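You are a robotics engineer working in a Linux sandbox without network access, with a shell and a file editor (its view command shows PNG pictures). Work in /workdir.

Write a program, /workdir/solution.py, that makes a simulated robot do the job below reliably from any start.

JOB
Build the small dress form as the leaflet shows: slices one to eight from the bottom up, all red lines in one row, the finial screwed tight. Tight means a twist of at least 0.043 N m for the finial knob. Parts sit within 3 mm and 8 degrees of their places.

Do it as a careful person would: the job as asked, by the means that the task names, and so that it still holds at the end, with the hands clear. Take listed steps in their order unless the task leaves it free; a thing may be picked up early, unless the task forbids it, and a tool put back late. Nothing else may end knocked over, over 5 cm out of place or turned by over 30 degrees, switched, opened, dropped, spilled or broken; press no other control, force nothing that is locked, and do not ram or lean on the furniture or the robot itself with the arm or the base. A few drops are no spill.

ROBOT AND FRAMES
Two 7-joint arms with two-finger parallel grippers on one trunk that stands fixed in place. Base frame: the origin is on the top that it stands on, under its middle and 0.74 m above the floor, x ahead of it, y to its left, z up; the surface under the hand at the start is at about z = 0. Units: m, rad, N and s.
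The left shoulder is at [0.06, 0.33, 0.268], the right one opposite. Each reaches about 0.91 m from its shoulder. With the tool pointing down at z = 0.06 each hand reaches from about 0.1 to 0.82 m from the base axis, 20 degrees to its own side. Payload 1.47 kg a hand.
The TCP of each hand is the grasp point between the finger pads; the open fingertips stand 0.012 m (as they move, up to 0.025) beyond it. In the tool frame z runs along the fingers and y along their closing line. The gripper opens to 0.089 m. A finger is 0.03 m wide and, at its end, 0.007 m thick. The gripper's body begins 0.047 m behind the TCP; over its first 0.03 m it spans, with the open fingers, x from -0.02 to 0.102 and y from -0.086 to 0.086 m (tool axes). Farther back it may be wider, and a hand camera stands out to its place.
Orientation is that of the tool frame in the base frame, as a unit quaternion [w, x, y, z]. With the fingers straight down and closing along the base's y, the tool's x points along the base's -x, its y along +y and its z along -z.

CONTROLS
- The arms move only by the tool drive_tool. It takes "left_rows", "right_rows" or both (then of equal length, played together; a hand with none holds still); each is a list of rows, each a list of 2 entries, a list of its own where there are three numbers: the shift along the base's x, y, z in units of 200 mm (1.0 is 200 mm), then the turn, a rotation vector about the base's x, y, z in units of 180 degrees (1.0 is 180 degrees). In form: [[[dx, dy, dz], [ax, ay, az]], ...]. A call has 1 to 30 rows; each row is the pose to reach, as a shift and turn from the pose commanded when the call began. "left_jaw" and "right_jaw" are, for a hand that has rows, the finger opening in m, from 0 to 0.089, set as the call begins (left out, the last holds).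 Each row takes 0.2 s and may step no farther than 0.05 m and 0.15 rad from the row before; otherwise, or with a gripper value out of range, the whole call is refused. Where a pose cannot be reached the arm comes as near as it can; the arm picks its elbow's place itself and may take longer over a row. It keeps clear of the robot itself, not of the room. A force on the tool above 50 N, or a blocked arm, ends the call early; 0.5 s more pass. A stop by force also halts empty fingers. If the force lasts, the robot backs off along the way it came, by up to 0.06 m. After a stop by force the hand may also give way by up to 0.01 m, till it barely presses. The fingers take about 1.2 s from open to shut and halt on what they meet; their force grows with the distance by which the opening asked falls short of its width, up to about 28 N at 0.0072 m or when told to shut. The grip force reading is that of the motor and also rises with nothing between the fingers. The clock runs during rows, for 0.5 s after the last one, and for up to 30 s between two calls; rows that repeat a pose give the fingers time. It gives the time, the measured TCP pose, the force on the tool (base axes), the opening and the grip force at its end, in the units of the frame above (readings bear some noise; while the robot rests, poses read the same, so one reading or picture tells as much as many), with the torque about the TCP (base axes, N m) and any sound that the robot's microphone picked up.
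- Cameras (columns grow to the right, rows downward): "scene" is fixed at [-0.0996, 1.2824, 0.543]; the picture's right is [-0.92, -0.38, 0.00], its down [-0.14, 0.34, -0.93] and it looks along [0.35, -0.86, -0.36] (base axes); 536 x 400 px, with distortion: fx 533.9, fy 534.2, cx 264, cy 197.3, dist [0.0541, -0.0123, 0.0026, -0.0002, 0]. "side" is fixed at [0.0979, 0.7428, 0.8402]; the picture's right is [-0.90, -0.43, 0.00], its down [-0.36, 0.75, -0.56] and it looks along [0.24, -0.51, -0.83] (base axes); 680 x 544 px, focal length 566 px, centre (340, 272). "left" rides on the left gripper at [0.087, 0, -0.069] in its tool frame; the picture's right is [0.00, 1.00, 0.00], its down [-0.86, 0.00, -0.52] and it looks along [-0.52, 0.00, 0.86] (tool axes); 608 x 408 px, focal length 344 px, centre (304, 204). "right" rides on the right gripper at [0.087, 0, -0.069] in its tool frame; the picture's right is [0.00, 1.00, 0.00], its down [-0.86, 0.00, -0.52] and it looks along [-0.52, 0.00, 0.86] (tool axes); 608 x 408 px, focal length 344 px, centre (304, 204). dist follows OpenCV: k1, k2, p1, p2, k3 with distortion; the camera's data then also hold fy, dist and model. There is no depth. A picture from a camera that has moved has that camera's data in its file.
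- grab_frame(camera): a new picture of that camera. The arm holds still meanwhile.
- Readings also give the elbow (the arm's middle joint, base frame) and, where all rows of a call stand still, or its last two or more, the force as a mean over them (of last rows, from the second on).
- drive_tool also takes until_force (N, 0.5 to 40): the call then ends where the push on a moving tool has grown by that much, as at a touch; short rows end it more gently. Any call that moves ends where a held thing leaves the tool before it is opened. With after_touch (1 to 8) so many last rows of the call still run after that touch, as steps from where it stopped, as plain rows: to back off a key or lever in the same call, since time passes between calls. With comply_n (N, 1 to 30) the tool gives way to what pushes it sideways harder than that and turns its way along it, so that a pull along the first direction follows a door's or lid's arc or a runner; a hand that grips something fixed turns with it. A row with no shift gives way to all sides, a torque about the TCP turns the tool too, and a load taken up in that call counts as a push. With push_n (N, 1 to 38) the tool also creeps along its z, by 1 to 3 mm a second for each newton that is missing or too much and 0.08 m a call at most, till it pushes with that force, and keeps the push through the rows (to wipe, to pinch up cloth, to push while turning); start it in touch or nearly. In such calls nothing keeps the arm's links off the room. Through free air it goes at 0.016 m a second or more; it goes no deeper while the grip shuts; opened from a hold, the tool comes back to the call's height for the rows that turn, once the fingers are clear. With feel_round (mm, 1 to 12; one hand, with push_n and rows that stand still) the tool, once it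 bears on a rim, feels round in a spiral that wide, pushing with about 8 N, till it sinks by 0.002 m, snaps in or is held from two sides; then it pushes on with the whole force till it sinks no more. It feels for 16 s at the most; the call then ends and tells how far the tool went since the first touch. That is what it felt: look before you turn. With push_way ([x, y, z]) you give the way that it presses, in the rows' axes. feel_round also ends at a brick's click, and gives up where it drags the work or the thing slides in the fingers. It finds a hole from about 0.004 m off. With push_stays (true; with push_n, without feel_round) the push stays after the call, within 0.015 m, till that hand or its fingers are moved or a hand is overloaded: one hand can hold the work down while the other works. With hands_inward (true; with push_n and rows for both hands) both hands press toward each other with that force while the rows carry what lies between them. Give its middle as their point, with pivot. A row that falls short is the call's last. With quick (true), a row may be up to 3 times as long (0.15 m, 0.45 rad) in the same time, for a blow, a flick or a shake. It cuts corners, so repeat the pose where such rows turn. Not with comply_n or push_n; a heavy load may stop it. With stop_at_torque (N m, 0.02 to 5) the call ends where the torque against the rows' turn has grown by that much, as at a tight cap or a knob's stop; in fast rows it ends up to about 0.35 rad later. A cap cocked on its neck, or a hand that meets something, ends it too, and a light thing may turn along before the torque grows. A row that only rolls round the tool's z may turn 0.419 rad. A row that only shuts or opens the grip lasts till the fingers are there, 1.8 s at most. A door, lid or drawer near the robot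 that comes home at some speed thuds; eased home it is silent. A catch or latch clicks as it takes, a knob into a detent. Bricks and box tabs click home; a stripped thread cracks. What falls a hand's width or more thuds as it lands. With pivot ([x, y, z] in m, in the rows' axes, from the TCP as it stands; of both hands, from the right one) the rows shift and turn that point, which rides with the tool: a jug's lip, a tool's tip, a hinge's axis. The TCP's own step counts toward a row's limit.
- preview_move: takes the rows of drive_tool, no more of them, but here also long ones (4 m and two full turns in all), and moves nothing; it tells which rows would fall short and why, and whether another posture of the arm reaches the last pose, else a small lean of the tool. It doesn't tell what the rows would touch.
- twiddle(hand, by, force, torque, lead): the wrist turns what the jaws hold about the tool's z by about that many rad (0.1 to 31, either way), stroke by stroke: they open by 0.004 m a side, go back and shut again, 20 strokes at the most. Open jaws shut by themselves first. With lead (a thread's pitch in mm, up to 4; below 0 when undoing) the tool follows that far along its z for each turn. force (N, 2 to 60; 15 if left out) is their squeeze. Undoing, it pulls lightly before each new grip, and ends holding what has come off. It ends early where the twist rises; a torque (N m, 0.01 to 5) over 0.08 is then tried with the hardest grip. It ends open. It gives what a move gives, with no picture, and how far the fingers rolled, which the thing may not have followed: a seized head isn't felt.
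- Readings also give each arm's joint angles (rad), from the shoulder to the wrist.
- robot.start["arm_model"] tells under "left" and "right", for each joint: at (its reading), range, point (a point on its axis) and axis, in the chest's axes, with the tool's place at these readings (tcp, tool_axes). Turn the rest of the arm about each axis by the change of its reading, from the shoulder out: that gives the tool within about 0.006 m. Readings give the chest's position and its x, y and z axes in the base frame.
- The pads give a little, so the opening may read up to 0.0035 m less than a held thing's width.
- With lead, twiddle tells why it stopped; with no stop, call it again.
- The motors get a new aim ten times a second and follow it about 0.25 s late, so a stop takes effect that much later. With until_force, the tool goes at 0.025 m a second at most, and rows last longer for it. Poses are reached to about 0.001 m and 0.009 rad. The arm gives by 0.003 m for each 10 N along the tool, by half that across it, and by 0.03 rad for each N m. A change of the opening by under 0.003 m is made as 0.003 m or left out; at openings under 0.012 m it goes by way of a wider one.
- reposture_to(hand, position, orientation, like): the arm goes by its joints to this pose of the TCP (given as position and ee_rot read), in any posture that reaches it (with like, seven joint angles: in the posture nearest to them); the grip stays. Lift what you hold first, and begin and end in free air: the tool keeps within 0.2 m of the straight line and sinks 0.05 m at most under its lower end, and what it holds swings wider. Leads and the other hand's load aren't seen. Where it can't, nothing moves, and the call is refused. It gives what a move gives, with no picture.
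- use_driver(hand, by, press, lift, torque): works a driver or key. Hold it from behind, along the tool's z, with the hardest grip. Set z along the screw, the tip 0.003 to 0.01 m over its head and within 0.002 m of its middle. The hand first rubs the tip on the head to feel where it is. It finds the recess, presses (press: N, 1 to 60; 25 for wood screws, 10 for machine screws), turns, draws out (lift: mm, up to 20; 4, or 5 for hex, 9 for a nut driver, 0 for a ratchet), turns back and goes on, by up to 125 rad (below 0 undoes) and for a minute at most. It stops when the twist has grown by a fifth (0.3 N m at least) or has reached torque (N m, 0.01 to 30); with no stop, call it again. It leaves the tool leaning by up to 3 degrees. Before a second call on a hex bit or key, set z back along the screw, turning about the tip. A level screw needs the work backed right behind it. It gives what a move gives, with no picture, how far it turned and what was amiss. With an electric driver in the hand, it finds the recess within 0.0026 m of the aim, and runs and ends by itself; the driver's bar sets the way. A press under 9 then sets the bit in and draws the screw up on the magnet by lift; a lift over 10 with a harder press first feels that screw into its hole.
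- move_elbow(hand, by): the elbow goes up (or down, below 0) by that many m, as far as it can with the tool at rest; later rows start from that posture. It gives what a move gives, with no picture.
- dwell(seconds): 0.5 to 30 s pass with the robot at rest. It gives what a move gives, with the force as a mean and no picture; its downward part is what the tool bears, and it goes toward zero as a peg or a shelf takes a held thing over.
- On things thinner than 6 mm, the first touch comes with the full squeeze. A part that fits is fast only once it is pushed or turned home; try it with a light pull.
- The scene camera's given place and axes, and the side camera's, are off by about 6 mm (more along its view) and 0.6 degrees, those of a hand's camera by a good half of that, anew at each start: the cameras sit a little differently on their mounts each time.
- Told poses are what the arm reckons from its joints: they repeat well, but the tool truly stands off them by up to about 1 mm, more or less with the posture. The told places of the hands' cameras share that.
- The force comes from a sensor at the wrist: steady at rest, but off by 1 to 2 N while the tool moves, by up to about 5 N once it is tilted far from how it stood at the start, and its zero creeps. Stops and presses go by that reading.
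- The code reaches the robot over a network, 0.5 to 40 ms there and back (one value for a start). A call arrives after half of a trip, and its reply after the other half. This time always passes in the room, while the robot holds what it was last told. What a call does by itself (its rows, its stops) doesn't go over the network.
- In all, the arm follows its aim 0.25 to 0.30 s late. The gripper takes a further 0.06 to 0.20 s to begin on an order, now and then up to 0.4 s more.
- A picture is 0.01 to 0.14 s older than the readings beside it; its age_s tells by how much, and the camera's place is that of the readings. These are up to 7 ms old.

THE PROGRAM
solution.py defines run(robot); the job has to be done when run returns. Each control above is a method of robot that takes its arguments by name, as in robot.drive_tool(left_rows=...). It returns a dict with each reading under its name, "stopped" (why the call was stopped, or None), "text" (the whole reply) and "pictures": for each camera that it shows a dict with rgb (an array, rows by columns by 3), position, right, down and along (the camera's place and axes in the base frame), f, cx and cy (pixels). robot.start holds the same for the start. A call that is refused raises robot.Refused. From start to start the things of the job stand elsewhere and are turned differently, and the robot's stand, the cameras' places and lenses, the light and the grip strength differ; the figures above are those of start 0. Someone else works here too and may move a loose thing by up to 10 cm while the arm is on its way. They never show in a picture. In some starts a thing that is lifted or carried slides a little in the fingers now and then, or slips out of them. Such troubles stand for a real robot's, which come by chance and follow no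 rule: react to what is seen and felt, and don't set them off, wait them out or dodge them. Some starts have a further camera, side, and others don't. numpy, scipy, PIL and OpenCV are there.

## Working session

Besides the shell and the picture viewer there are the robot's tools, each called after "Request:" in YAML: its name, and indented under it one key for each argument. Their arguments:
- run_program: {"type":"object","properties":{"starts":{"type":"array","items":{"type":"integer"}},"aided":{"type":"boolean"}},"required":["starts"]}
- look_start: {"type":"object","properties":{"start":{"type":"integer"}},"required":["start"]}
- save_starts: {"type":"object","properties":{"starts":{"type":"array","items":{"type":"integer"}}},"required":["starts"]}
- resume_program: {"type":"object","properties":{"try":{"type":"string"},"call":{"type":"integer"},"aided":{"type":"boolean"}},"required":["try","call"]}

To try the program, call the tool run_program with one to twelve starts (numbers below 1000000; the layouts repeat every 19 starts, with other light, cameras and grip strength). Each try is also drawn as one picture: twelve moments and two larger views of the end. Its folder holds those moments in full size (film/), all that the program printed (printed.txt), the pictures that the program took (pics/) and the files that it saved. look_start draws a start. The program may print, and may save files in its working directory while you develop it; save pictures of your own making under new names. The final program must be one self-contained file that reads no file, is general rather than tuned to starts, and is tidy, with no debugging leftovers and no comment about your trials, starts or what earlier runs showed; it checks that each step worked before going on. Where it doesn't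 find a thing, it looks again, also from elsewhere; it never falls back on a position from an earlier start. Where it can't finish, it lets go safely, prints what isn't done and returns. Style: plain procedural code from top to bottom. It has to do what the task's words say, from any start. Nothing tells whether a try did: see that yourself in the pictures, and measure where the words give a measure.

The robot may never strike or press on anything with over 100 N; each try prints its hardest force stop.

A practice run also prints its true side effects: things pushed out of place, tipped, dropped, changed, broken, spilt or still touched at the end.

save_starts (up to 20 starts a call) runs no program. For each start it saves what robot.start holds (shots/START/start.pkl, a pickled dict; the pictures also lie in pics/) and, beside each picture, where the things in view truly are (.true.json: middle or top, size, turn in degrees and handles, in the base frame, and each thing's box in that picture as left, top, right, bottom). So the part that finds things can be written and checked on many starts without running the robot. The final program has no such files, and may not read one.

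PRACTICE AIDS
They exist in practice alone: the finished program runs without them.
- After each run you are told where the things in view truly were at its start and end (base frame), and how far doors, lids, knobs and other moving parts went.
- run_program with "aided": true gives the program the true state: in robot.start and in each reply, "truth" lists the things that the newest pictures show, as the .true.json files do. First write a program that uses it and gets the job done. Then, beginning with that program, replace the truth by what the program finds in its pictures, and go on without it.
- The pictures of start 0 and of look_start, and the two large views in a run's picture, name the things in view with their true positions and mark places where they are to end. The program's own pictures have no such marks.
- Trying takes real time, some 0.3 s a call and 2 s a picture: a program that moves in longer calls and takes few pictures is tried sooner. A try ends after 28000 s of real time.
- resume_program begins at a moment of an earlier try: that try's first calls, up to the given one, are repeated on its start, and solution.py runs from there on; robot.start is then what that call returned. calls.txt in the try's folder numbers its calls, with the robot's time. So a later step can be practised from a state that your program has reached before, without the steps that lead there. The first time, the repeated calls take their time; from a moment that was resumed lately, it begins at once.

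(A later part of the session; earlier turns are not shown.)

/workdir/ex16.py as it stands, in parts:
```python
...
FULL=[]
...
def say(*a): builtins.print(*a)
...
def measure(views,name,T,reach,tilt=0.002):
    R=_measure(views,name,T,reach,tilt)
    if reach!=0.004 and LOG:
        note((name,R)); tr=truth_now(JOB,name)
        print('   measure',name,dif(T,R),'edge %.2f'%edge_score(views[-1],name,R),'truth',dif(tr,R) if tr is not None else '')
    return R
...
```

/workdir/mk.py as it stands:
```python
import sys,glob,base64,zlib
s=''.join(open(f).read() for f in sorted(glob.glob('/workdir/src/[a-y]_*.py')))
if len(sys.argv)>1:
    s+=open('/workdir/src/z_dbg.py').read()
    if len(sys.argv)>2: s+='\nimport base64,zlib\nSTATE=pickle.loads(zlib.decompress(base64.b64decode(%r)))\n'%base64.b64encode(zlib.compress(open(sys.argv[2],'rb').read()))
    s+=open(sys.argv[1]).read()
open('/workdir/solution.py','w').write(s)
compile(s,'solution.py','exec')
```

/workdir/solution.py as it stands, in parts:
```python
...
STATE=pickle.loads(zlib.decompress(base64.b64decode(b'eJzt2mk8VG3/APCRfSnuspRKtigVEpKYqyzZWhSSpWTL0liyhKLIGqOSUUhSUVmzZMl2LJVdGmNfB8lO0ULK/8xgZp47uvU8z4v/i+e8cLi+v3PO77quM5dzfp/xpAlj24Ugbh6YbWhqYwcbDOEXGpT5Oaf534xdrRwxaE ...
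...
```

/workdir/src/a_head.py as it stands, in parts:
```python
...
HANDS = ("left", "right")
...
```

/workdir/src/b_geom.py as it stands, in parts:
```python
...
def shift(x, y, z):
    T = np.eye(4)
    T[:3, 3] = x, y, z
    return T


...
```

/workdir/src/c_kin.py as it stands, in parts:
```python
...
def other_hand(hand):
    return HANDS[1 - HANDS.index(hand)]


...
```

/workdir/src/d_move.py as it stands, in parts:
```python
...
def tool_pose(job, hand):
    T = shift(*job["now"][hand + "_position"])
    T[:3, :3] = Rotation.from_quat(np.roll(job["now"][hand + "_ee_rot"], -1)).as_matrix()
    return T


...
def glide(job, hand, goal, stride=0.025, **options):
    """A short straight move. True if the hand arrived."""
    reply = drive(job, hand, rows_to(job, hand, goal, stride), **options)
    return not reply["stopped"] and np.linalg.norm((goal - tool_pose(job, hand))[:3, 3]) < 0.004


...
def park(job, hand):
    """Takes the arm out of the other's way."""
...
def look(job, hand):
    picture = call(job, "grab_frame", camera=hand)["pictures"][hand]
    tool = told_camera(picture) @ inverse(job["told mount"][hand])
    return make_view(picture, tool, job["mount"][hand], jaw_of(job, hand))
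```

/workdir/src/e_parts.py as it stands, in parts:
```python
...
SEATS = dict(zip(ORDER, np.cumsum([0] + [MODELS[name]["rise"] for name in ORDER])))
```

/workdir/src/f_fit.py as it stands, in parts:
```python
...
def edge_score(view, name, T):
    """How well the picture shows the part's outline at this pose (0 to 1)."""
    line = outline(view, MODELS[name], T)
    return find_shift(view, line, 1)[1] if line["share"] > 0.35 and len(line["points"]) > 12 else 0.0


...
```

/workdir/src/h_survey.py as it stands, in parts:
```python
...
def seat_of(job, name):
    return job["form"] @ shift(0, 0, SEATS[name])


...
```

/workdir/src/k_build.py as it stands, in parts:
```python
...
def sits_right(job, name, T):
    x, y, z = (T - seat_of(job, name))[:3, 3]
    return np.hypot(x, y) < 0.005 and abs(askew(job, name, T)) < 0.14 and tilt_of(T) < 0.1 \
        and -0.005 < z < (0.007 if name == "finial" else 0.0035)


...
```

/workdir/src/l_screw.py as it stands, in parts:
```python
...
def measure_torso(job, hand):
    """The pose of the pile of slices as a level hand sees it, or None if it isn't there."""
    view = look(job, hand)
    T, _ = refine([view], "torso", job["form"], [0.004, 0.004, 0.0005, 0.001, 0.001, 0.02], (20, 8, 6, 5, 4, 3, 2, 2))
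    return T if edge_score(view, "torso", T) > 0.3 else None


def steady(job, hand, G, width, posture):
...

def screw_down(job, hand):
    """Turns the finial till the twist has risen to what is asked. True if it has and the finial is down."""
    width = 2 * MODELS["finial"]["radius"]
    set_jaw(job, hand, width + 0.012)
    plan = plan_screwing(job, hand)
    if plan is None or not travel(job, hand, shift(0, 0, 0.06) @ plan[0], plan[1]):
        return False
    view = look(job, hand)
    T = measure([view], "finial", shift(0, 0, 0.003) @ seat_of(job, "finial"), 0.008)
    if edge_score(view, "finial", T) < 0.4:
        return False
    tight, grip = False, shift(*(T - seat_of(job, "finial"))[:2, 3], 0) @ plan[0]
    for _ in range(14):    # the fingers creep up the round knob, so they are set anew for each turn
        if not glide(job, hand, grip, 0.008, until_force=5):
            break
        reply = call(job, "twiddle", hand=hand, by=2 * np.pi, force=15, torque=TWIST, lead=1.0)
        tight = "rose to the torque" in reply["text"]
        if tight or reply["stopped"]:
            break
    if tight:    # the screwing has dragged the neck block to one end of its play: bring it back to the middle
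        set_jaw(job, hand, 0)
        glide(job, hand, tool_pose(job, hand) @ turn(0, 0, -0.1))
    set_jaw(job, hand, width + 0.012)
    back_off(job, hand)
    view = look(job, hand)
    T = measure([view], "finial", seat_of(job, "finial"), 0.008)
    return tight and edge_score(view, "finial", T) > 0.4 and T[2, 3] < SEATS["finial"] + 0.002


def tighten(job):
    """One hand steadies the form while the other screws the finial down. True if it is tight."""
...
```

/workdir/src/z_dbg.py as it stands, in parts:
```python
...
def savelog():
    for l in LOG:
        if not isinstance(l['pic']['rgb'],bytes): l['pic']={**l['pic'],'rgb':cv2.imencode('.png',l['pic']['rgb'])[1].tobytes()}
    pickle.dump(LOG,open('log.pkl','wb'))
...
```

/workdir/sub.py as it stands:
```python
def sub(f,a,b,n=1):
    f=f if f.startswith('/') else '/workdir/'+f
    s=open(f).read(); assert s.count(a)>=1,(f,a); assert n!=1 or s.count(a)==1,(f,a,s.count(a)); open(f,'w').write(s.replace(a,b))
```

```bash
cd /workdir; python3 - <<'E'
from sub import sub
sub('src/l_screw.py','''def screw_down(job, hand):''','''def measure_finial(job, hand):
    """The finial's pose on the form as a hand above it sees it, or None if it isn't there."""
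    view = look(job, hand)
    T = measure([view], "finial", shift(0, 0, 0.002) @ seat_of(job, "finial"), 0.008)
    return T if edge_score(view, "finial", T) > 0.4 else None


def centre_form(job, holder):
    """The steadying hand brings the finial back over the foot's middle. Gives the finial's pose, or None."""
    for _ in range(3):
        T = measure_finial(job, other_hand(holder))
        if T is None or not 0.001 < np.linalg.norm((job["form"] - T)[:2, 3]) < 0.006:
            break
        glide(job, holder, shift(*0.7 * (job["form"] - T)[:2, 3], 0) @ tool_pose(job, holder), 0.001)
    return T


def screw_down(job, hand):''')
sub('src/l_screw.py','''    view = look(job, hand)
    T = measure([view], "finial", shift(0, 0, 0.003) @ seat_of(job, "finial"), 0.008)
    if edge_score(view, "finial", T) < 0.4:
        return False
''','''    T = measure_finial(job, hand)
    if T is None:
        return False
''')
sub('src/l_screw.py','''    view = look(job, hand)
    T = measure([view], "finial", seat_of(job, "finial"), 0.008)
    return tight and edge_score(view, "finial", T) > 0.4 and T[2, 3] < SEATS["finial"] + 0.002
''','''    T = centre_form(job, other_hand(hand))
    return tight and T is not None and sits_right(job, "finial", T) and T[2, 3] < SEATS["finial"] + 0.003
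''')
E
grep -h "plan_steadying" runs/034_start{107,108,109,111}/full.txt; grep -h -B3 "screw_down" runs/034_start*/full.txt | grep measure
cat ex11.py > ex16.py; cat >> ex16.py <<'E'

def run(robot):
    global JOB
    job={'robot':robot,'now':dict(robot.start),'chance':np.random.default_rng(0),'shut':dict.fromkeys(HANDS,False),'tried grips':[],'tried ways':[],**STATE,'sightings':[],'top':'finial'}
    JOB=job
    say(tighten(job))
    for hand in HANDS: park(job,hand)
    say([l for l in FULL if 'measure' in l])
    savelog(); open('full.txt','w').write('\n'.join(FULL))
E
python3 mk.py ex16.py runs/034_start107/st_finial.pkl
```

```text
#392 t516 plan_steadying  -> (right,[-0.000 0.006 0.151 y-90 t101],0.0730,.)
#369 t467 plan_steadying  -> (left,[-0.006 -0.005 0.166 y-0 t90],0.0547,.)
#422 t551 plan_steadying  -> (right,[-0.000 -0.006 0.150 y90 t90],0.0730,.)
#418 t537 plan_steadying  -> (right,[0.006 -0.005 0.166 y180 t90],0.0547,.)
   measure finial [-1.4 -0.2  1.3 -0.  -0.   0. ] edge 0.64 truth 
   measure finial [ 1.7 -1.5  0.2  0.  -0.   0. ] edge 0.66 truth 
   measure finial [ 0.2 -1.5 -0.7 -0.  -0.   0. ] edge 0.61 truth 
   measure finial [ 2.  -3.1  1.3 -0.   0.   0. ] edge 0.68 truth 
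   measure finial [ 2.  -2.9 -0.2  0.  -0.  -0. ] edge 0.68 truth 
   measure finial [ 2.5 -0.6  1.6 -0.   0.  -0. ] edge 0.62 truth 
   measure finial [-0.1  1.2  0.6  0.   0.  -0. ] edge 0.56 truth 
   measure finial [-1.9 -2.7 -0.3  0.   0.   0. ] edge 0.69 truth 
   measure finial [ 0.3 -2.2 -0.1  0.  -0.  -0. ] edge 0.60 truth 
   measure finial [-0.  -2.5 -0.3  0.   0.   0. ] edge 0.60 truth 
   measure finial [ 0.3  0.6  0.7 -0.   0.  -0. ] edge 0.70 truth 
```

Request:
resume_program:
  try: "034_start107"
  call: 392

```text
start 107: the program ran to its end; ended at 764 s after 35 calls; force stops 0; side effects: none; picture: runs/036_start107/film.png
truly, at the start (base frame, m): dress form foot middle [0.351, 0.104, 0.015], turned -163.0 degrees; turned stem middle [0.138, -0.04, 0.018], turned -145.0 degrees; oval plate middle [0.272, 0.273, 0.016], turned -90.0 degrees; thigh slice middle [0.282, -0.101, 0.019], turned -74.0 degrees; hip slice middle [0.445, 0.397, 0.019], turned -97.0 degrees; high hip slice middle [0.444, -0.177, 0.019], turned -81.0 degrees; waist slice middle [0.361, 0.249, 0.019], turned -25.0 degrees; midriff slice middle [0.354, -0.209, 0.019], turned -152.0 degrees; bust slice middle [0.266, 0.398, 0.019], turned -99.0 degrees; chest slice middle [0.438, -0.053, 0.019], turned -88.0 degrees; shoulder slice middle [0.356, 0.397, 0.019], turned -82.0 degrees; neck block middle [0.442, 0.307, 0.018], turned -44.0 degrees; finial knob middle [0.436, -0.264, 0.011], turned 54.0 degrees; stem tray middle [0.357, -0.115, 0.005], turned -90.0 degrees; dress form leaflet middle [0.616, 0.085, 0.133], turned -87.0 degrees; slice tray middle [0.357, 0.335, 0.005], turned -90.0 degrees
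truly, at the end (base frame, m): dress form foot middle [0.351, 0.104, 0.015], turned -163.0 degrees; turned stem middle [0.351, 0.104, 0.036], turned 108.0 degrees; oval plate middle [0.352, 0.104, 0.056], turned -161.0 degrees; thigh slice middle [0.352, 0.103, 0.071], turned -161.0 degrees; hip slice middle [0.351, 0.103, 0.089], turned -161.0 degrees; high hip slice middle [0.351, 0.103, 0.107], turned -161.0 degrees; waist slice middle [0.35, 0.105, 0.124], turned -161.0 degrees; midriff slice middle [0.349, 0.108, 0.142], turned -161.0 degrees; bust slice middle [0.349, 0.109, 0.16], turned -161.0 degrees; chest slice middle [0.349, 0.109, 0.178], turned -163.0 degrees; shoulder slice middle [0.35, 0.105, 0.196], turned -164.0 degrees; neck block middle [0.351, 0.105, 0.213], turned -73.0 degrees; finial knob middle [0.351, 0.105, 0.228], turned 71.0 degrees; yellow t-shirt middle [0.341, 0.657, 0.032], its own corners (two of the hem, then the upper outer ends) [[0.337, 0.736, 0.001], [0.345, 0.664, 0.001], [0.243, 0.608, 0.001], [0.418, 0.712, 0.001]], the middle of its top edge [0.318, 0.573, 0.005], 20% lying open; slice tray middle [0.357, 0.335, 0.005], turned -90.0 degrees; stem tray middle [0.357, -0.115, 0.005], turned -90.0 degrees
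True
['#372 t521 measure_torso right -> [0.350 0.106 -0.000 y-162 t0]', '   measure finial [ 0.1 -3.4  4.2 -0.   0.   0. ] edge 0.67 truth ', '   measure finial [ 0.6 -3.1 -0.6  0.  -0.  -0. ] edge 0.65 truth ', '   measure finial [ 0.  -0.9 -0.6 -0.  -0.   0. ] edge 0.68 truth ', '#403 t762 measure_torso right -> [0.351 0.105 0.000 y-163 t0]']
```

```bash
cd /workdir; python3 mk.py ex16.py runs/034_start108/st_finial.pkl
```

```text
(no output)
```

Request:
resume_program:
  try: "034_start108"
  call: 369

```text
start 108: the program ran to its end; ended at 703 s after 40 calls; force stops 0; side effects: none; picture: runs/037_start108/film.png
truly, at the start (base frame, m): dress form foot middle [0.351, 0.014, 0.015], turned -15.0 degrees; turned stem middle [0.145, -0.104, 0.018], turned 161.0 degrees; oval plate middle [0.266, 0.173, 0.016], turned -88.0 degrees; thigh slice middle [0.376, -0.184, 0.019], turned -91.0 degrees; hip slice middle [0.436, 0.301, 0.019], turned -95.0 degrees; high hip slice middle [0.449, -0.283, 0.019], turned 161.0 degrees; waist slice middle [0.37, 0.166, 0.019], turned 170.0 degrees; midriff slice middle [0.343, -0.279, 0.019], turned 115.0 degrees; bust slice middle [0.184, 0.286, 0.013], turned 74.0 degrees; chest slice middle [0.455, -0.192, 0.019], turned -93.0 degrees; shoulder slice middle [0.347, 0.299, 0.019], turned -80.0 degrees; neck block middle [0.437, 0.178, 0.018], turned -89.0 degrees; finial knob middle [0.278, -0.232, 0.017], turned 123.0 degrees; dress form leaflet middle [0.626, 0.009, 0.133], turned -90.0 degrees; slice tray middle [0.35, 0.237, 0.005], turned -89.0 degrees; stem tray middle [0.368, -0.246, 0.005], turned -95.0 degrees
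truly, at the end (base frame, m): dress form foot middle [0.351, 0.014, 0.015], turned -15.0 degrees; turned stem middle [0.351, 0.014, 0.036], turned 164.0 degrees; oval plate middle [0.352, 0.015, 0.056], turned -15.0 degrees; thigh slice middle [0.352, 0.017, 0.071], turned -15.0 degrees; hip slice middle [0.353, 0.017, 0.089], turned -16.0 degrees; high hip slice middle [0.352, 0.016, 0.107], turned -16.0 degrees; waist slice middle [0.352, 0.014, 0.124], turned -15.0 degrees; midriff slice middle [0.351, 0.012, 0.142], turned -15.0 degrees; bust slice middle [0.35, 0.01, 0.16], turned -15.0 degrees; chest slice middle [0.35, 0.01, 0.178], turned -15.0 degrees; shoulder slice middle [0.351, 0.014, 0.196], turned -17.0 degrees; neck block middle [0.352, 0.014, 0.213], turned -105.0 degrees; finial knob middle [0.352, 0.014, 0.228], turned 165.0 degrees; yellow t-shirt middle [0.341, 0.557, 0.032], its own corners (two of the hem, then the upper outer ends) [[0.337, 0.636, 0.001], [0.345, 0.564, 0.001], [0.243, 0.508, 0.001], [0.418, 0.612, 0.001]], the middle of its top edge [0.318, 0.473, 0.005], 20% lying open; stem tray middle [0.368, -0.246, 0.005], turned -95.0 degrees; slice tray middle [0.35, 0.237, 0.005], turned -89.0 degrees
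True
['#354 t476 measure_torso left -> [0.352 0.013 -0.000 y-15 t0]', '   measure finial [ 3.4 -2.7  1.8 -0.   0.  -0. ] edge 0.60 truth ', '   measure finial [ 2.7 -2.7 -1.6 -0.   0.  -0. ] edge 0.60 truth ', '   measure finial [-0.2 -1.  -0.1 -0.  -0.   0. ] edge 0.63 truth ', '   measure finial [ 0.1 -0.6  0.2 -0.  -0.   0. ] edge 0.61 truth ', '#386 t697 measure_torso left -> [0.351 0.015 -0.000 y-15 t0]']
```

```bash
cd /workdir && awk 'length>120' src/[a-y]_*.py | head; python3 mk.py; wc -l solution.py; python3 -c "import ast;ast.parse(open('solution.py').read())"; python3 -m pyflakes solution.py 2>&1 | head; ls runs | tail -5
```

```text
1942 solution.py
python3.13: No module named pyflakes
034_start114
034_start120
035_start113
036_start107
037_start108
```

```bash
cd /workdir && sed -n 1,520p solution.py
```

```text
"""Builds the small dress form: stem, plate, slices one to eight, neck block and finial on the foot.

Each hand camera is calibrated on the spot. Parts are found in a survey and measured by fitting their
outlines to close pictures: before the grasp, in the fingers, and on the form. Units: m, rad, N.
"""
from itertools import product

import cv2
import numpy as np
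from scipy.spatial.distance import cdist
from scipy.spatial.transform import Rotation

HANDS = ("left", "right")
UP = np.array([0.0, 0.0, 1.0])
OPEN = 0.089
TRAY = 0.006    # height of a tray's floor
WALL = 0.675    # how far the wall may stand to the right of the work
TWIST = 0.07    # N m; the finial is tight from 0.043 on


# ---------------------------------------------------------------- poses (4 x 4 matrices)

def shift(x, y, z):
    T = np.eye(4)
    T[:3, 3] = x, y, z
    return T


def turn(x, y, z):
    T = np.eye(4)
    T[:3, :3] = Rotation.from_rotvec([x, y, z]).as_matrix()
    return T


def inverse(T):
    return np.linalg.inv(T)


def apply(T, points):
    return np.asarray(points) @ T[:3, :3].T + T[:3, 3]


def rotvec(T):
    return Rotation.from_matrix(T[..., :3, :3]).as_rotvec()


def wrap(angle, period=2 * np.pi):
    return (angle + period / 2) % period - period / 2


def unit(v):
    return v / np.maximum(np.linalg.norm(v, axis=-1, keepdims=True), 1e-12)


def upright(x, y, z, yaw):
    return shift(x, y, z) @ turn(0, 0, yaw)


def pointing_down(x, y, z, yaw, lean=0.0):
    """A tool pose. Its camera looks along yaw; lean tips the tool about the fingers' closing line."""
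    return upright(x, y, z, yaw) @ turn(0, np.pi + lean, 0)


def yaw_of(T):
    return np.arctan2(-T[0, 1], T[1, 1])


def tilt_of(T):
    return np.arccos(np.clip(T[2, 2], -1, 1))


def fingertip(width):
    """How far the fingertips stand beyond the TCP: the fingers ride on 55 mm links."""
    return np.sqrt(0.055 ** 2 - (width / 2 - 0.009) ** 2) - 0.030


# ---------------------------------------------------------------- arm model and clearances

def ball_row(a, b, radius):
    a, b = np.asarray(a, float), np.asarray(b, float)
    count = int(np.ceil(np.linalg.norm(b - a) / max(0.9 * radius, 0.015))) + 1
    return np.column_stack([np.linspace(a, b, count), np.full(count, radius)])


def pedestal_balls():
    """The robot's own camera stand between the arms."""
    return np.vstack([ball_row([0, 0, 0.005], [0, 0, 0.04], 0.052),
                      ball_row([-0.065, 0.014, 0.095], [0.064, 0.014, 0.095], 0.017),
                      ball_row([-0.065, -0.014, 0.095], [0.064, -0.014, 0.095], 0.017),
                      ball_row([0.005, 0, 0.11], [-0.24, 0, 0.9], 0.02)])


def build_arm(start, hand):
    """The arm's joints, and balls (link, x, y, z, radius) that cover it in its reference posture."""
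    model = start["arm_model"][hand]
    axis = unit(np.array(model["axis"]))
    point = np.array(model["point"]) + start["chest position"]
    tool = shift(*np.add(model["tcp"], start["chest position"]))
    tool[:3, :3] = Rotation.from_matrix(np.array(model["tool_axes"]).T).as_matrix()
    shoulder, elbow, wrist = point[1], point[3], point[4]
    upper = unit(point[2] - shoulder)
    fore = axis[4] * np.sign(axis[4] @ (wrist - elbow))
    side2, side4, side6 = axis[1::2] * axis[0, 2]
    rods = [(0, shoulder - 0.24 * UP, shoulder - 0.11 * UP, 0.05),
            (1, shoulder - 0.07 * UP, shoulder, 0.052),
            (1, shoulder, shoulder + 0.07 * side2, 0.052),
            (2, shoulder + 0.075 * side2, shoulder + 0.075 * side2 + 0.1 * upper, 0.048),
            (2, shoulder + 0.075 * side2 + 0.1 * upper, shoulder + 0.15 * upper, 0.048),
            (3, shoulder + 0.2 * upper, elbow, 0.05),
            (3, elbow, elbow - 0.06 * side4, 0.048),
            (4, elbow - 0.06 * side4, wrist - 0.25 * fore - 0.05 * side4, 0.046),
            (4, wrist - 0.25 * fore - 0.05 * side4, wrist - 0.19 * fore, 0.046),
            (5, wrist - 0.15 * fore, wrist + 0.055 * side6, 0.042),
            (6, wrist, apply(tool, [0, 0, -0.26]), 0.044)]
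    for a, b, radius in [([0, 0, -0.22], [0, 0, -0.12], 0.046),
                         ([0, -0.025, -0.09], [0, 0.025, -0.09], 0.04),
                         ([0, -0.064, -0.06], [0, 0.064, -0.06], 0.025),
                         ([-0.047, -0.01, -0.11], [-0.047, 0.01, -0.11], 0.028),
                         ([0.04, 0, -0.12], [0.08, 0, -0.095], 0.013),
                         ([0.093, 0, -0.082], [0.093, 0, -0.082], 0.023),
                         ([0, -0.045, -0.02], [0, 0.045, -0.02], 0.02),
                         ([0, -0.04, 0.005], [0, 0.04, 0.005], 0.02),
                         ([0, -0.025, 0.022], [0, 0.025, 0.022], 0.026),
                         ([-0.025, 0, 0.022], [0.025, 0, 0.022], 0.026)]:
        rods.append((7, apply(tool, a), apply(tool, b), radius))
    balls = np.array([[link, *ball] for link, a, b, radius in rods for ball in ball_row(a, b, radius)])
    return {"axis": axis, "point": point, "tool": tool, "at": np.array(model["at"]),
            "range": np.array(model["range"]), "link": balls[:, 0].astype(int), "balls": balls[:, 1:],
            "tip": (balls[:, 0] == 7) & (apply(inverse(tool), balls[:, 1:4])[:, 2] > -0.03)}


def link_frames(arm, Q):
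    """For each row of joint angles, the motion of links 0 to 7 from the reference posture."""
    frames = [np.tile(np.eye(4), (len(Q), 1, 1))]
    for axis, point, angle in zip(arm["axis"], arm["point"], (Q - arm["at"]).T):
        K = np.cross(np.eye(3), axis)
        step = frames[0].copy()
        step[:, :3, :3] += np.sin(angle)[:, None, None] * K + (1 - np.cos(angle))[:, None, None] * (K @ K)
        step[:, :3, 3] = point - step[:, :3, :3] @ point
        frames.append(frames[-1] @ step)
    return np.stack(frames, 1)


def tool_poses(arm, Q):
    return link_frames(arm, np.atleast_2d(Q))[:, 7] @ arm["tool"]


def ball_centres(arm, Q):
    frames = link_frames(arm, np.atleast_2d(Q))[:, arm["link"]]
    return (frames[..., :3, :3] @ arm["balls"][:, :3, None])[..., 0] + frames[..., :3, 3]


def elbow_up(arm, goals, swivel):
    """Rough joint angles for tool poses that point down, with joint 3 at swivel."""
    away = goals[:, :3, 3] - 0.25 * goals[:, :3, 2] - arm["point"][0]
    bearing = np.arctan2(away[:, 1], away[:, 0])
    Q = np.tile([0, -0.4, 0, 2.3, 0, 1.1, 0], (len(goals), 1))
    Q[:, 2] = swivel
    Q[:, 0] = bearing * arm["axis"][0, 2] - Q[:, 2]
    Q[:, 6] = (bearing - np.arctan2(-goals[:, 0, 1], goals[:, 1, 1]) + np.pi) * arm["axis"][0, 2]
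    return Q


def solve_joints(arm, goals, Q):
    """Joint angles for tool poses, found from the angles Q with joint 3 held; and which of them are valid."""
    for _ in range(25):
        frames = link_frames(arm, Q)
        now = frames[:, 7] @ arm["tool"]
        error = np.hstack([(goals - now)[:, :3, 3], 0.2 * rotvec(goals @ inverse(now))])
        if np.abs(error).max() < 1e-4:
            break
        axes = (frames[:, :7, :3, :3] @ arm["axis"][..., None])[..., 0]
        points = (frames[:, :7, :3, :3] @ arm["point"][..., None])[..., 0] + frames[:, :7, :3, 3]
        J = np.concatenate([np.cross(axes, now[:, None, :3, 3] - points), 0.2 * axes], 2)
        J[:, 2] = 0
        step = (J @ np.linalg.solve(J.transpose(0, 2, 1) @ J + 1e-5 * np.eye(6), error[..., None]))[..., 0]
        Q = Q + step / np.maximum(1, np.abs(step).max(1) / 0.4)[:, None]
    Q = np.where(np.arange(7) % 2, Q, wrap(Q))
    inside = (Q > arm["range"][:, 0] + [0.1, 0.06, 0.1, 0.06, 0.1, 0.06, 0.3]) \
        & (Q < arm["range"][:, 1] - [0.1, 0.06, 0.1, 0.06, 0.1, 0.06, 0.3])
    return Q, inside.all(1) & (np.linalg.norm(error, axis=1) < 0.001)


def ball_gaps(centres, radii, others):
    """For each posture, the least distance between its balls and fixed balls (x, y, z, radius)."""
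    distance = cdist(centres.reshape(-1, 3), others[:, :3]) - others[:, 3]
    return (distance.min(1, initial=1.0).reshape(centres.shape[:2]) - radii).min(1)


def form_balls(job, snug=False):
    """Balls that cover what is built of the form: as a wide column, or snugly."""
    if job["form"] is None:
        return np.zeros((0, 4))
    base, height = job["form"][:3, 3] * [1, 1, 0], SEATS[job["top"]]
    if not snug or height < SEATS["plate"]:
        return ball_row(base, base + max(height - 0.005, 0) * UP, 0.05)
    balls = [(*apply(job["form"], [side * (length - radius), (back - front) / 2, z]), radius + 0.004)
             for name, (length, front, back) in zip(SLICES, SECTIONS / 1000) for radius in [(front + back) / 2]
             for z in [SEATS[name]] if z < height + 0.02 for side in (-1, 0, 1)]
    return np.array([*balls, (*base - 0.04 * UP, 0.068), (*base + (height + 0.008) * UP, 0.018)])


def clearances(job, hand, Q, near=None):
    """For each posture, how far the arm stays from itself, from each thing of the room and from the form.

    At work near the "table" or the "form", the fingers and their load are left out and the hand may come close.
    """
    arm, room, other = job["arm"][hand], job["room"], job["arm"][other_hand(hand)]
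    keep = ~arm["tip"] if near else slice(None)
    centres, radii, link = ball_centres(arm, Q)[:, keep], arm["balls"][keep, 3], arm["link"][keep]
    inner, outer = link <= 2, link >= 5
    apart = np.linalg.norm(centres[:, inner, None] - centres[:, None, outer], axis=3)
    own = (apart - radii[inner, None] - radii[outer]).min((1, 2))
    centres, radii, link = centres[:, link > 1], radii[link > 1], link[link > 1]
    robot = np.column_stack([ball_centres(other, joints(job, other_hand(hand)))[0], other["balls"][:, 3]])
    x, y, z = centres.transpose(2, 0, 1)
    ahead, aside = room["leaflet"] - x, y - room["middle"]
    leaflet = np.maximum.reduce([0.81 * ahead + 0.59 * z, ahead, np.abs(aside) - 0.27])
    cloth = np.maximum(0.45 - aside, z - 0.13)
    shelf = np.maximum(ahead - 0.11, 0.635 - z)
    walls = np.array([aside + WALL, ahead + 0.21, leaflet, cloth, shelf, z - (0.005 if near else 0.04)])
    links = link < (7 if near == "form" else 8)
    return np.column_stack([own - 0.008, *(walls - radii).min(2),
                            ball_gaps(centres, radii, robot[~other["tip"]] if near == "form" else robot) - 0.015,
                            ball_gaps(centres, radii, pedestal_balls()),
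                            ball_gaps(centres[:, links], radii[links], form_balls(job, near == "table"))])


def other_hand(hand):
    return HANDS[1 - HANDS.index(hand)]


def joints(job, hand):
    return np.array(job["now"][hand + "_joint angles"])


# ---------------------------------------------------------------- moving

def call(job, control, **arguments):
    reply = getattr(job["robot"], control)(**arguments)
    job["now"].update(reply)
    return reply


def tool_pose(job, hand):
    T = shift(*job["now"][hand + "_position"])
    T[:3, :3] = Rotation.from_quat(np.roll(job["now"][hand + "_ee_rot"], -1)).as_matrix()
    return T


def jaw_of(job, hand):
    return job["now"][hand + "_grip_width"]


def drive(job, hand, rows, **options):
    """Plays rows of (shift, rotation vector), both taken from where the hand is now."""
    rows = [[(np.asarray(move) / 0.2).tolist(), (np.asarray(spin) / np.pi).tolist()] for move, spin in rows]
    return call(job, "drive_tool", **{hand + "_rows": rows}, **options)


def rows_to(job, hand, goal, stride):
    here = tool_pose(job, hand)
    move, spin = (goal - here)[:3, 3], rotvec(goal @ inverse(here))
    count = int(np.clip(np.ceil(max(np.linalg.norm(move) / stride, np.linalg.norm(spin) / 0.13)), 1, 30))
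    return [(move * part, spin * part) for part in np.arange(1, count + 1) / count]


def glide(job, hand, goal, stride=0.025, **options):
    """A short straight move. True if the hand arrived."""
    reply = drive(job, hand, rows_to(job, hand, goal, stride), **options)
    return not reply["stopped"] and np.linalg.norm((goal - tool_pose(job, hand))[:3, 3]) < 0.004


def set_jaw(job, hand, width):
    job["shut"][hand] = width == 0
    drive(job, hand, [(np.zeros(3), np.zeros(3))], **{hand + "_jaw": float(np.clip(width, 0, OPEN))})


def stroke_postures(job, hand, strokes, Q, near):
    """Follows each stroke (a few tool poses in a line) from rough angles Q.

    Gives the joint angles at its start and its clearance, which is negative where the arm can't make the stroke.
    """
    path, valid = [], True
    for goals in strokes.swapaxes(0, 1):
        Q, reached = solve_joints(job["arm"][hand], goals, Q)
        path, valid = path + [Q], valid & reached
    valid &= np.abs(np.diff(path, axis=0)).max((0, 2), initial=0) < 1.2
    gaps = np.full(len(Q), -1.0)
    if valid.any():
        gaps[valid] = np.min([clearances(job, hand, Q[valid], near) for Q in path], (0, 2))
    return path[0], gaps


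def postures(job, hand, strokes, near=None):
    """For each stroke of a tool that points down, the best joint angles at its start and its clearance."""
    strokes = np.array(strokes)
    best, gaps = np.zeros((len(strokes), 7)), np.full(len(strokes), -1.0)
    for swivel in (0, 0.45, -0.45, 0.9, -0.9, 1.3, -1.3):
        todo = np.flatnonzero(gaps < 0.02)
        if len(todo) == 0:
            break
        Q, gap = stroke_postures(job, hand, strokes[todo], elbow_up(job["arm"][hand], strokes[todo, 0], swivel), near)
        better = gap > gaps[todo] + 0.003
        best[todo[better]], gaps[todo[better]] = Q[better], gap[better]
    return best, gaps


def level_postures(job, hand, strokes, near):
    """Like postures, for a tool that may point any way: each stroke is tried from many rough postures."""
    rng, tries = job["chance"], np.repeat(strokes, 24, axis=0)
    Q = elbow_up(job["arm"][hand], tries[:, 0], rng.uniform(-1.5, 1.5, len(tries)))
    Q, gaps = stroke_postures(job, hand, tries, Q + rng.normal(size=Q.shape) * [0, 0.3, 0, 0.3, 1.5, 0.6, 2], near)
    merit = np.minimum(gaps, 0.025) - 0.001 * np.abs(Q - joints(job, hand)).sum(1)
    best = merit.reshape(-1, 24).argmax(1) + 24 * np.arange(len(strokes))
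    return Q[best], gaps[best]


def supposing(job, hand, Q):
    """The job as it would be with this arm in another posture."""
    return {**job, "now": {**job["now"], hand + "_joint angles": Q}}


def is_free(job, hand, a, b, at_a=0.02, at_b=0.02):
    """Whether the straight joint move from a to b keeps clear; at its ends it may come as close as they say."""
    span = np.abs(a - b).max()
    part = np.linspace(0, 1, int(span / 0.05) + 2)[:, None]
    wanted = np.minimum(0.02, np.minimum(at_a + 0.01 * span * part, at_b + 0.01 * span * (1 - part)))
    Q = a + part * (b - a)
    return all(np.all(clearances(job, hand, Q[k::4]) >= wanted[k::4]) for k in range(min(4, len(Q))))


def waypoints(job, hand, start, end):
    """Clear postures between two: these with the tool drawn back or lifted, and others picked by chance."""
    arm, rng = job["arm"][hand], np.random.default_rng(0)
    ends = tool_poses(arm, np.array([start, end]))
    goals = [shift(0, 0, up) @ T @ shift(0, 0, -back)
             for T in ends for up in (0, 0.05, 0.1, 0.16) for back in (0, 0.06)]
    eased, valid = solve_joints(arm, np.array(goals), np.repeat([start, end], 8, axis=0))
    centres = np.vstack([start, end, (start + end) / 2, eased[valid]])
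    vias = centres[rng.integers(0, len(centres), 900)] + rng.normal(size=(900, 7)) * [0.4, 0.3, 0.3, 0.3, 0.2, 0.3, 0.6]
    vias = np.vstack([centres, np.clip(vias, arm["range"][:, 0] + 0.1, arm["range"][:, 1] - 0.1)])
    vias = vias[tool_poses(arm, vias)[:, 2, 2] < max(-0.8, ends[:, 2, 2].max() + 0.1)]
    return vias[clearances(job, hand, vias).min(1) > 0.024]


def route(job, hand, start, end):
    """Postures that lead from start to end by straight joint moves, or None."""
    need = np.minimum(0.02, clearances(job, hand, np.array([start, end])) - 0.003)
    if is_free(job, hand, start, end, *need):
        return [end]
    vias, weight = waypoints(job, hand, start, end), np.array([1, 1.5, 1, 1.5, 1, 1, 0.2])
    length = [np.linalg.norm((vias - q) * weight, axis=1) for q in (start, end)]
    for via in vias[np.argsort(length[0] + length[1])[:40]]:
        if is_free(job, hand, start, via, at_a=need[0]) and is_free(job, hand, via, end, at_b=need[1]):
            return [via, end]
    firsts = [via for via in vias[np.argsort(length[0])[:40]] if is_free(job, hand, start, via, at_a=need[0])]
    lasts = [via for via in vias[np.argsort(length[1])[:40]] if is_free(job, hand, via, end, at_b=need[1])]
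    pairs = sorted(((a, b) for a in firsts for b in lasts), key=lambda p: np.linalg.norm((p[0] - p[1]) * weight))
    for a, b in pairs[::max(1, len(pairs) // 80)]:
        if is_free(job, hand, a, b):
            return [a, b, end]
    return None


def first_reachable(job, hand, Q, merit, valid):
    """Of the few best valid postures, the index of the first that a route leads to; or None."""
    ranked = [k for k in np.argsort(-merit) if valid[k]]
    return next((k for k in ranked[:4] if route(job, hand, joints(job, hand), Q[k])), None)


def swing(job, hand, posture, goal=None, splits=2):
    """One joint move to a posture, or to the tool pose goal near it; in halves if it is refused. True if made."""
    T = tool_poses(job["arm"][hand], posture)[0] if goal is None else goal
    quaternion = np.roll(Rotation.from_matrix(T[:3, :3]).as_quat(), 1)
    try:
        return not call(job, "reposture_to", hand=hand, position=T[:3, 3].tolist(),
                        orientation=quaternion.tolist(), like=posture.tolist())["stopped"]
    except job["robot"].Refused:
        return splits > 0 and swing(job, hand, (joints(job, hand) + posture) / 2, None, splits - 1) \
            and swing(job, hand, posture, goal, splits - 1)


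def travel(job, hand, goal, posture=None):
    """A long move through free air. True if the hand arrived."""
    if posture is None:
        (posture,), (gap,) = postures(job, hand, [[goal]])
        if gap < 0.002:
            return False
    path = route(job, hand, joints(job, hand), posture)
    if path is None or not all(swing(job, hand, via) for via in path[:-1]):
        return False
    return swing(job, hand, posture, goal) and np.linalg.norm((goal - tool_pose(job, hand))[:3, 3]) < 0.004


def park(job, hand):
    """Takes the arm out of the other's way."""
    side = 1 if hand == "left" else -1
    for x, y, z in ((0.36, 0.42, 0.28), (0.3, 0.36, 0.3), (0.4, 0.32, 0.3)):
        goal = pointing_down(x, np.clip(job["room"]["middle"] + side * y, -0.55, 0.58), z, np.pi)
        if np.linalg.norm((goal - tool_pose(job, hand))[:3, 3]) < 0.01 or travel(job, hand, goal):
            return True
    return False


def look(job, hand):
    picture = call(job, "grab_frame", camera=hand)["pictures"][hand]
    tool = told_camera(picture) @ inverse(job["told mount"][hand])
    return make_view(picture, tool, job["mount"][hand], jaw_of(job, hand))


# ---------------------------------------------------------------- the parts (sizes in mm)
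# A part's frame: origin under its middle, z up, the red line toward -y, the thick peg toward -x.

SLICES = [f"slice {number}" for number in range(1, 9)]
ORDER = ["foot", "stem", "plate", *SLICES, "neck block", "finial"]
LINED = ["foot", "plate", *SLICES]
SECTIONS = np.array([(40.0, 25.0, 27.0), (41.6, 25.8, 29.8), (38.1, 24.6, 27.3), (30.9, 21.5, 20.5),
                     (28.4, 21.2, 19.1), (33.0, 26.6, 20.5), (37.0, 31.9, 22.3), (42.8, 23.8, 22.6)])
BULGES = np.array([(1.3, 0.9, 1.2), (1.1, 1.0, 0.8), (1.1, 0.4, 0.1), (-0.1, -0.3, 0.0),
                   (0.8, -0.7, 0.3), (0.1, -0.1, 0.4), (0.7, 0.8, 1.1)])
SHOULDER = [(0, 42.8, 23.8, 22.6), (4, 44.6, 22.4, 22.0), (8, 45.2, 20.3, 21.1), (12, 42.3, 17.8, 19.5),
            (15, 36.6, 16.6, 17.8), (18, 30.9, 14.9, 15.8)]
RED_WIDTHS = [10.4, 10.0, 8.3, 7.1, 7.5, 9.4, 10.0, 11.0]
RED = np.array([0.75, -1.25, 0.5], np.float32)
BRASS = np.array([0.3, 0.8, -0.6], np.float32)
DARK = np.array([-0.4, -0.4, -0.2], np.float32)
DIGITS = """
...---.. ..-++-.. .-###+.. ..-###-. .------. ........ .+####+. ...--...
..-+#-.. .-####+. .+#+##-. ..-###-. .+####-. ..-++-.. .+++##+. .-####-.
.-###-.. .+#+-##. .++--#+. ..+#+#-. .+#+--.. .-####-. ....+#+. .+#++#+.
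..-+#-.. .##--##. ....+#+. ..#++#-. .+#--... .+#--#+. ...-##-. .+#--#+.
...+#-.. .-+.-#+. ...-##-. .-#-+#-. .+####-. .+#-.--. ...-#+.. .+#-+#+.
...+#-.. ....+#-. ...-##-. .+#.+#-. .+#++#+. .##---.. ...+#-.. .-####-.
...+#-.. ...-#+.. ....+#+. .++.+#-. .--.-#+. .#####-. ..-##... .+#++#-.
...+#-.. ..-##-.. .++.-#+. .#+-+#+. ....-#+. .##++#+. ..-#+... .+#--#+.
...+#-.. ..+#-... .##.-#+. -######. .++.-#+. .##--#+. ..+#-... .+#.-#+.
...+#-.. .-##-... .+#+##-. .---+#+. .##--#+. .##--#+. ..##-... .+#--#+.
...+#-.. .+####+. .-+##+.. ....+#-. .+####-. .+#++#+. .-##.... .-####-.
...++-.. .++++++. ........ .....-.. ..++++.. .-####-. ..--.... ..+++-..
""".split()


def oval(z, half_length, front, back, power=2.27, count=64):
    angle = (np.arange(count) + 0.5) * 2 * np.pi / count
    x, y = np.cos(angle), np.sin(angle)
    radius = (np.abs(x) ** power + np.abs(y) ** power) ** (-1 / power)
    return np.column_stack([half_length * radius * x, np.where(y < 0, front, back) * radius * y, np.full(count, z)])


def turned(profile, x=0.0, count=32):
    return np.array([oval(z, r, r, r, 2, count) + [x, 0, 0] for z, r in profile])


def square_peg(bottom, top, half):
    return np.array([[(x, y, z) for x, y in ((half, half), (-half, half), (-half, -half), (half, -half))]
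                     for z in (bottom, top)])


def round_pegs(z):
    return [turned([(z, r), (z + 6.6, r)], x, 16) for x, r in ((-12, 4.55), (12, 3.25))]


def solid(pieces, rise, period, red=(), red_width=0.0, holes=(), mark=None, faces=()):
    """A model made of convex pieces from the bottom up, each a pile of rings.

    The next part sits higher by rise. The part looks the same after a turn by period. A red line runs along the
    (y, z) points of red, and holes are rings in the underside. By its mark it is known when it stands upright,
    by the marks on its faces when it has tumbled.
    """
    vertices, built = np.zeros((0, 3)), []
    for rings in pieces:
        index = len(vertices) + np.arange(rings.size // 3).reshape(rings.shape[:2])
        ahead = np.roll(rings, -1, 1)
        sides = unit(np.cross(ahead[1:] - rings[:-1], rings[1:] - ahead[:-1]))
        lid = np.broadcast_to(UP, sides[:1].shape)
        edges = np.stack([np.vstack([index, index[:-1]]), np.vstack([np.roll(index, -1, 1), index[1:]])], 2)
        normals = np.stack([np.vstack([-lid, sides, sides]), np.vstack([sides, lid, np.roll(sides, 1, 1)])], 2)
        sharp = normals.prod(2).sum(2) < 0.62
        built.append({"index": index.ravel(), "edges": edges[sharp], "normals": normals[sharp],
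                      "red": np.zeros(sharp.sum(), bool), "base": rings[0, 0, 2] / 1000})
        vertices = np.vstack([vertices, rings.reshape(-1, 3)])
    lines = [(np.vstack([ring, ring[0]]), np.tile(-UP, (len(ring), 1)), False) for ring in holes]
    for side in (1, -1) if len(red) else ():
        path = np.column_stack([np.full(len(red), side * red_width / 2), red])
        lines.append((path[::side], unit(np.cross([1, 0, 0], np.diff(path, axis=0)))[::side], True))
    body = built[0]
    for path, outward, is_red in lines:
        index = len(vertices) + np.arange(len(path))
        body["edges"] = np.vstack([body["edges"], np.column_stack([index[:-1], index[1:]])])
        body["normals"] = np.vstack([body["normals"], np.stack([outward, outward], 1)])
        body["red"] = np.append(body["red"], np.full(len(outward), is_red))
        vertices = np.vstack([vertices, path])
    return {"vertices": vertices / 1000, "pieces": built, "rise": rise / 1000, "period": period, "mark": mark,
            "faces": faces, "body": pieces[0].reshape(-1, 3) / 1000,
            "radius": np.hypot(*vertices[:, :2].T).max() / 1000}


def marking(x, y, z, ink, colour, anchor=(0, 0, 0)):
    """A pattern on a part: how much of the colour lies at which points. Its anchor shows as a small spot."""
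    return {"points": np.stack(np.broadcast_arrays(x, y, z), -1).reshape(-1, 3) / 1000, "colour": colour,
            "ink": unit((ink - np.mean(ink)).ravel()), "anchor": np.array(anchor) / 1000}


def digit(k, x, y):
    ink = np.pad([[".-+#".index(c) / 3 for c in row] for row in DIGITS[k::8]], 1)
    across, along = np.meshgrid(np.arange(-4.5, 5), np.arange(6.5, -7, -1))
    return marking(x + across, y + along, 18, cv2.GaussianBlur(ink, (0, 0), 0.5), DARK, (x, y, 18))


def red_line(near, far):
    """A red line on a part's top, between two (y, z) points."""
    x, part = np.meshgrid(np.arange(-6.0, 7), np.linspace(0, 1, 10))
    return marking(x, *(a + (b - a) * part for a, b in zip(near, far)), np.exp(-(x / 1.6) ** 2), RED)


def dots(places, radii, z, height, colour):
    """Holes or peg tops at these x, each sampled on two circles inside it and on two round it."""
    x, ring, angle = np.meshgrid(places, np.arange(4), np.arange(12) * np.pi / 6, indexing="ij")
    radius = np.array(radii)[:, :, None]
```

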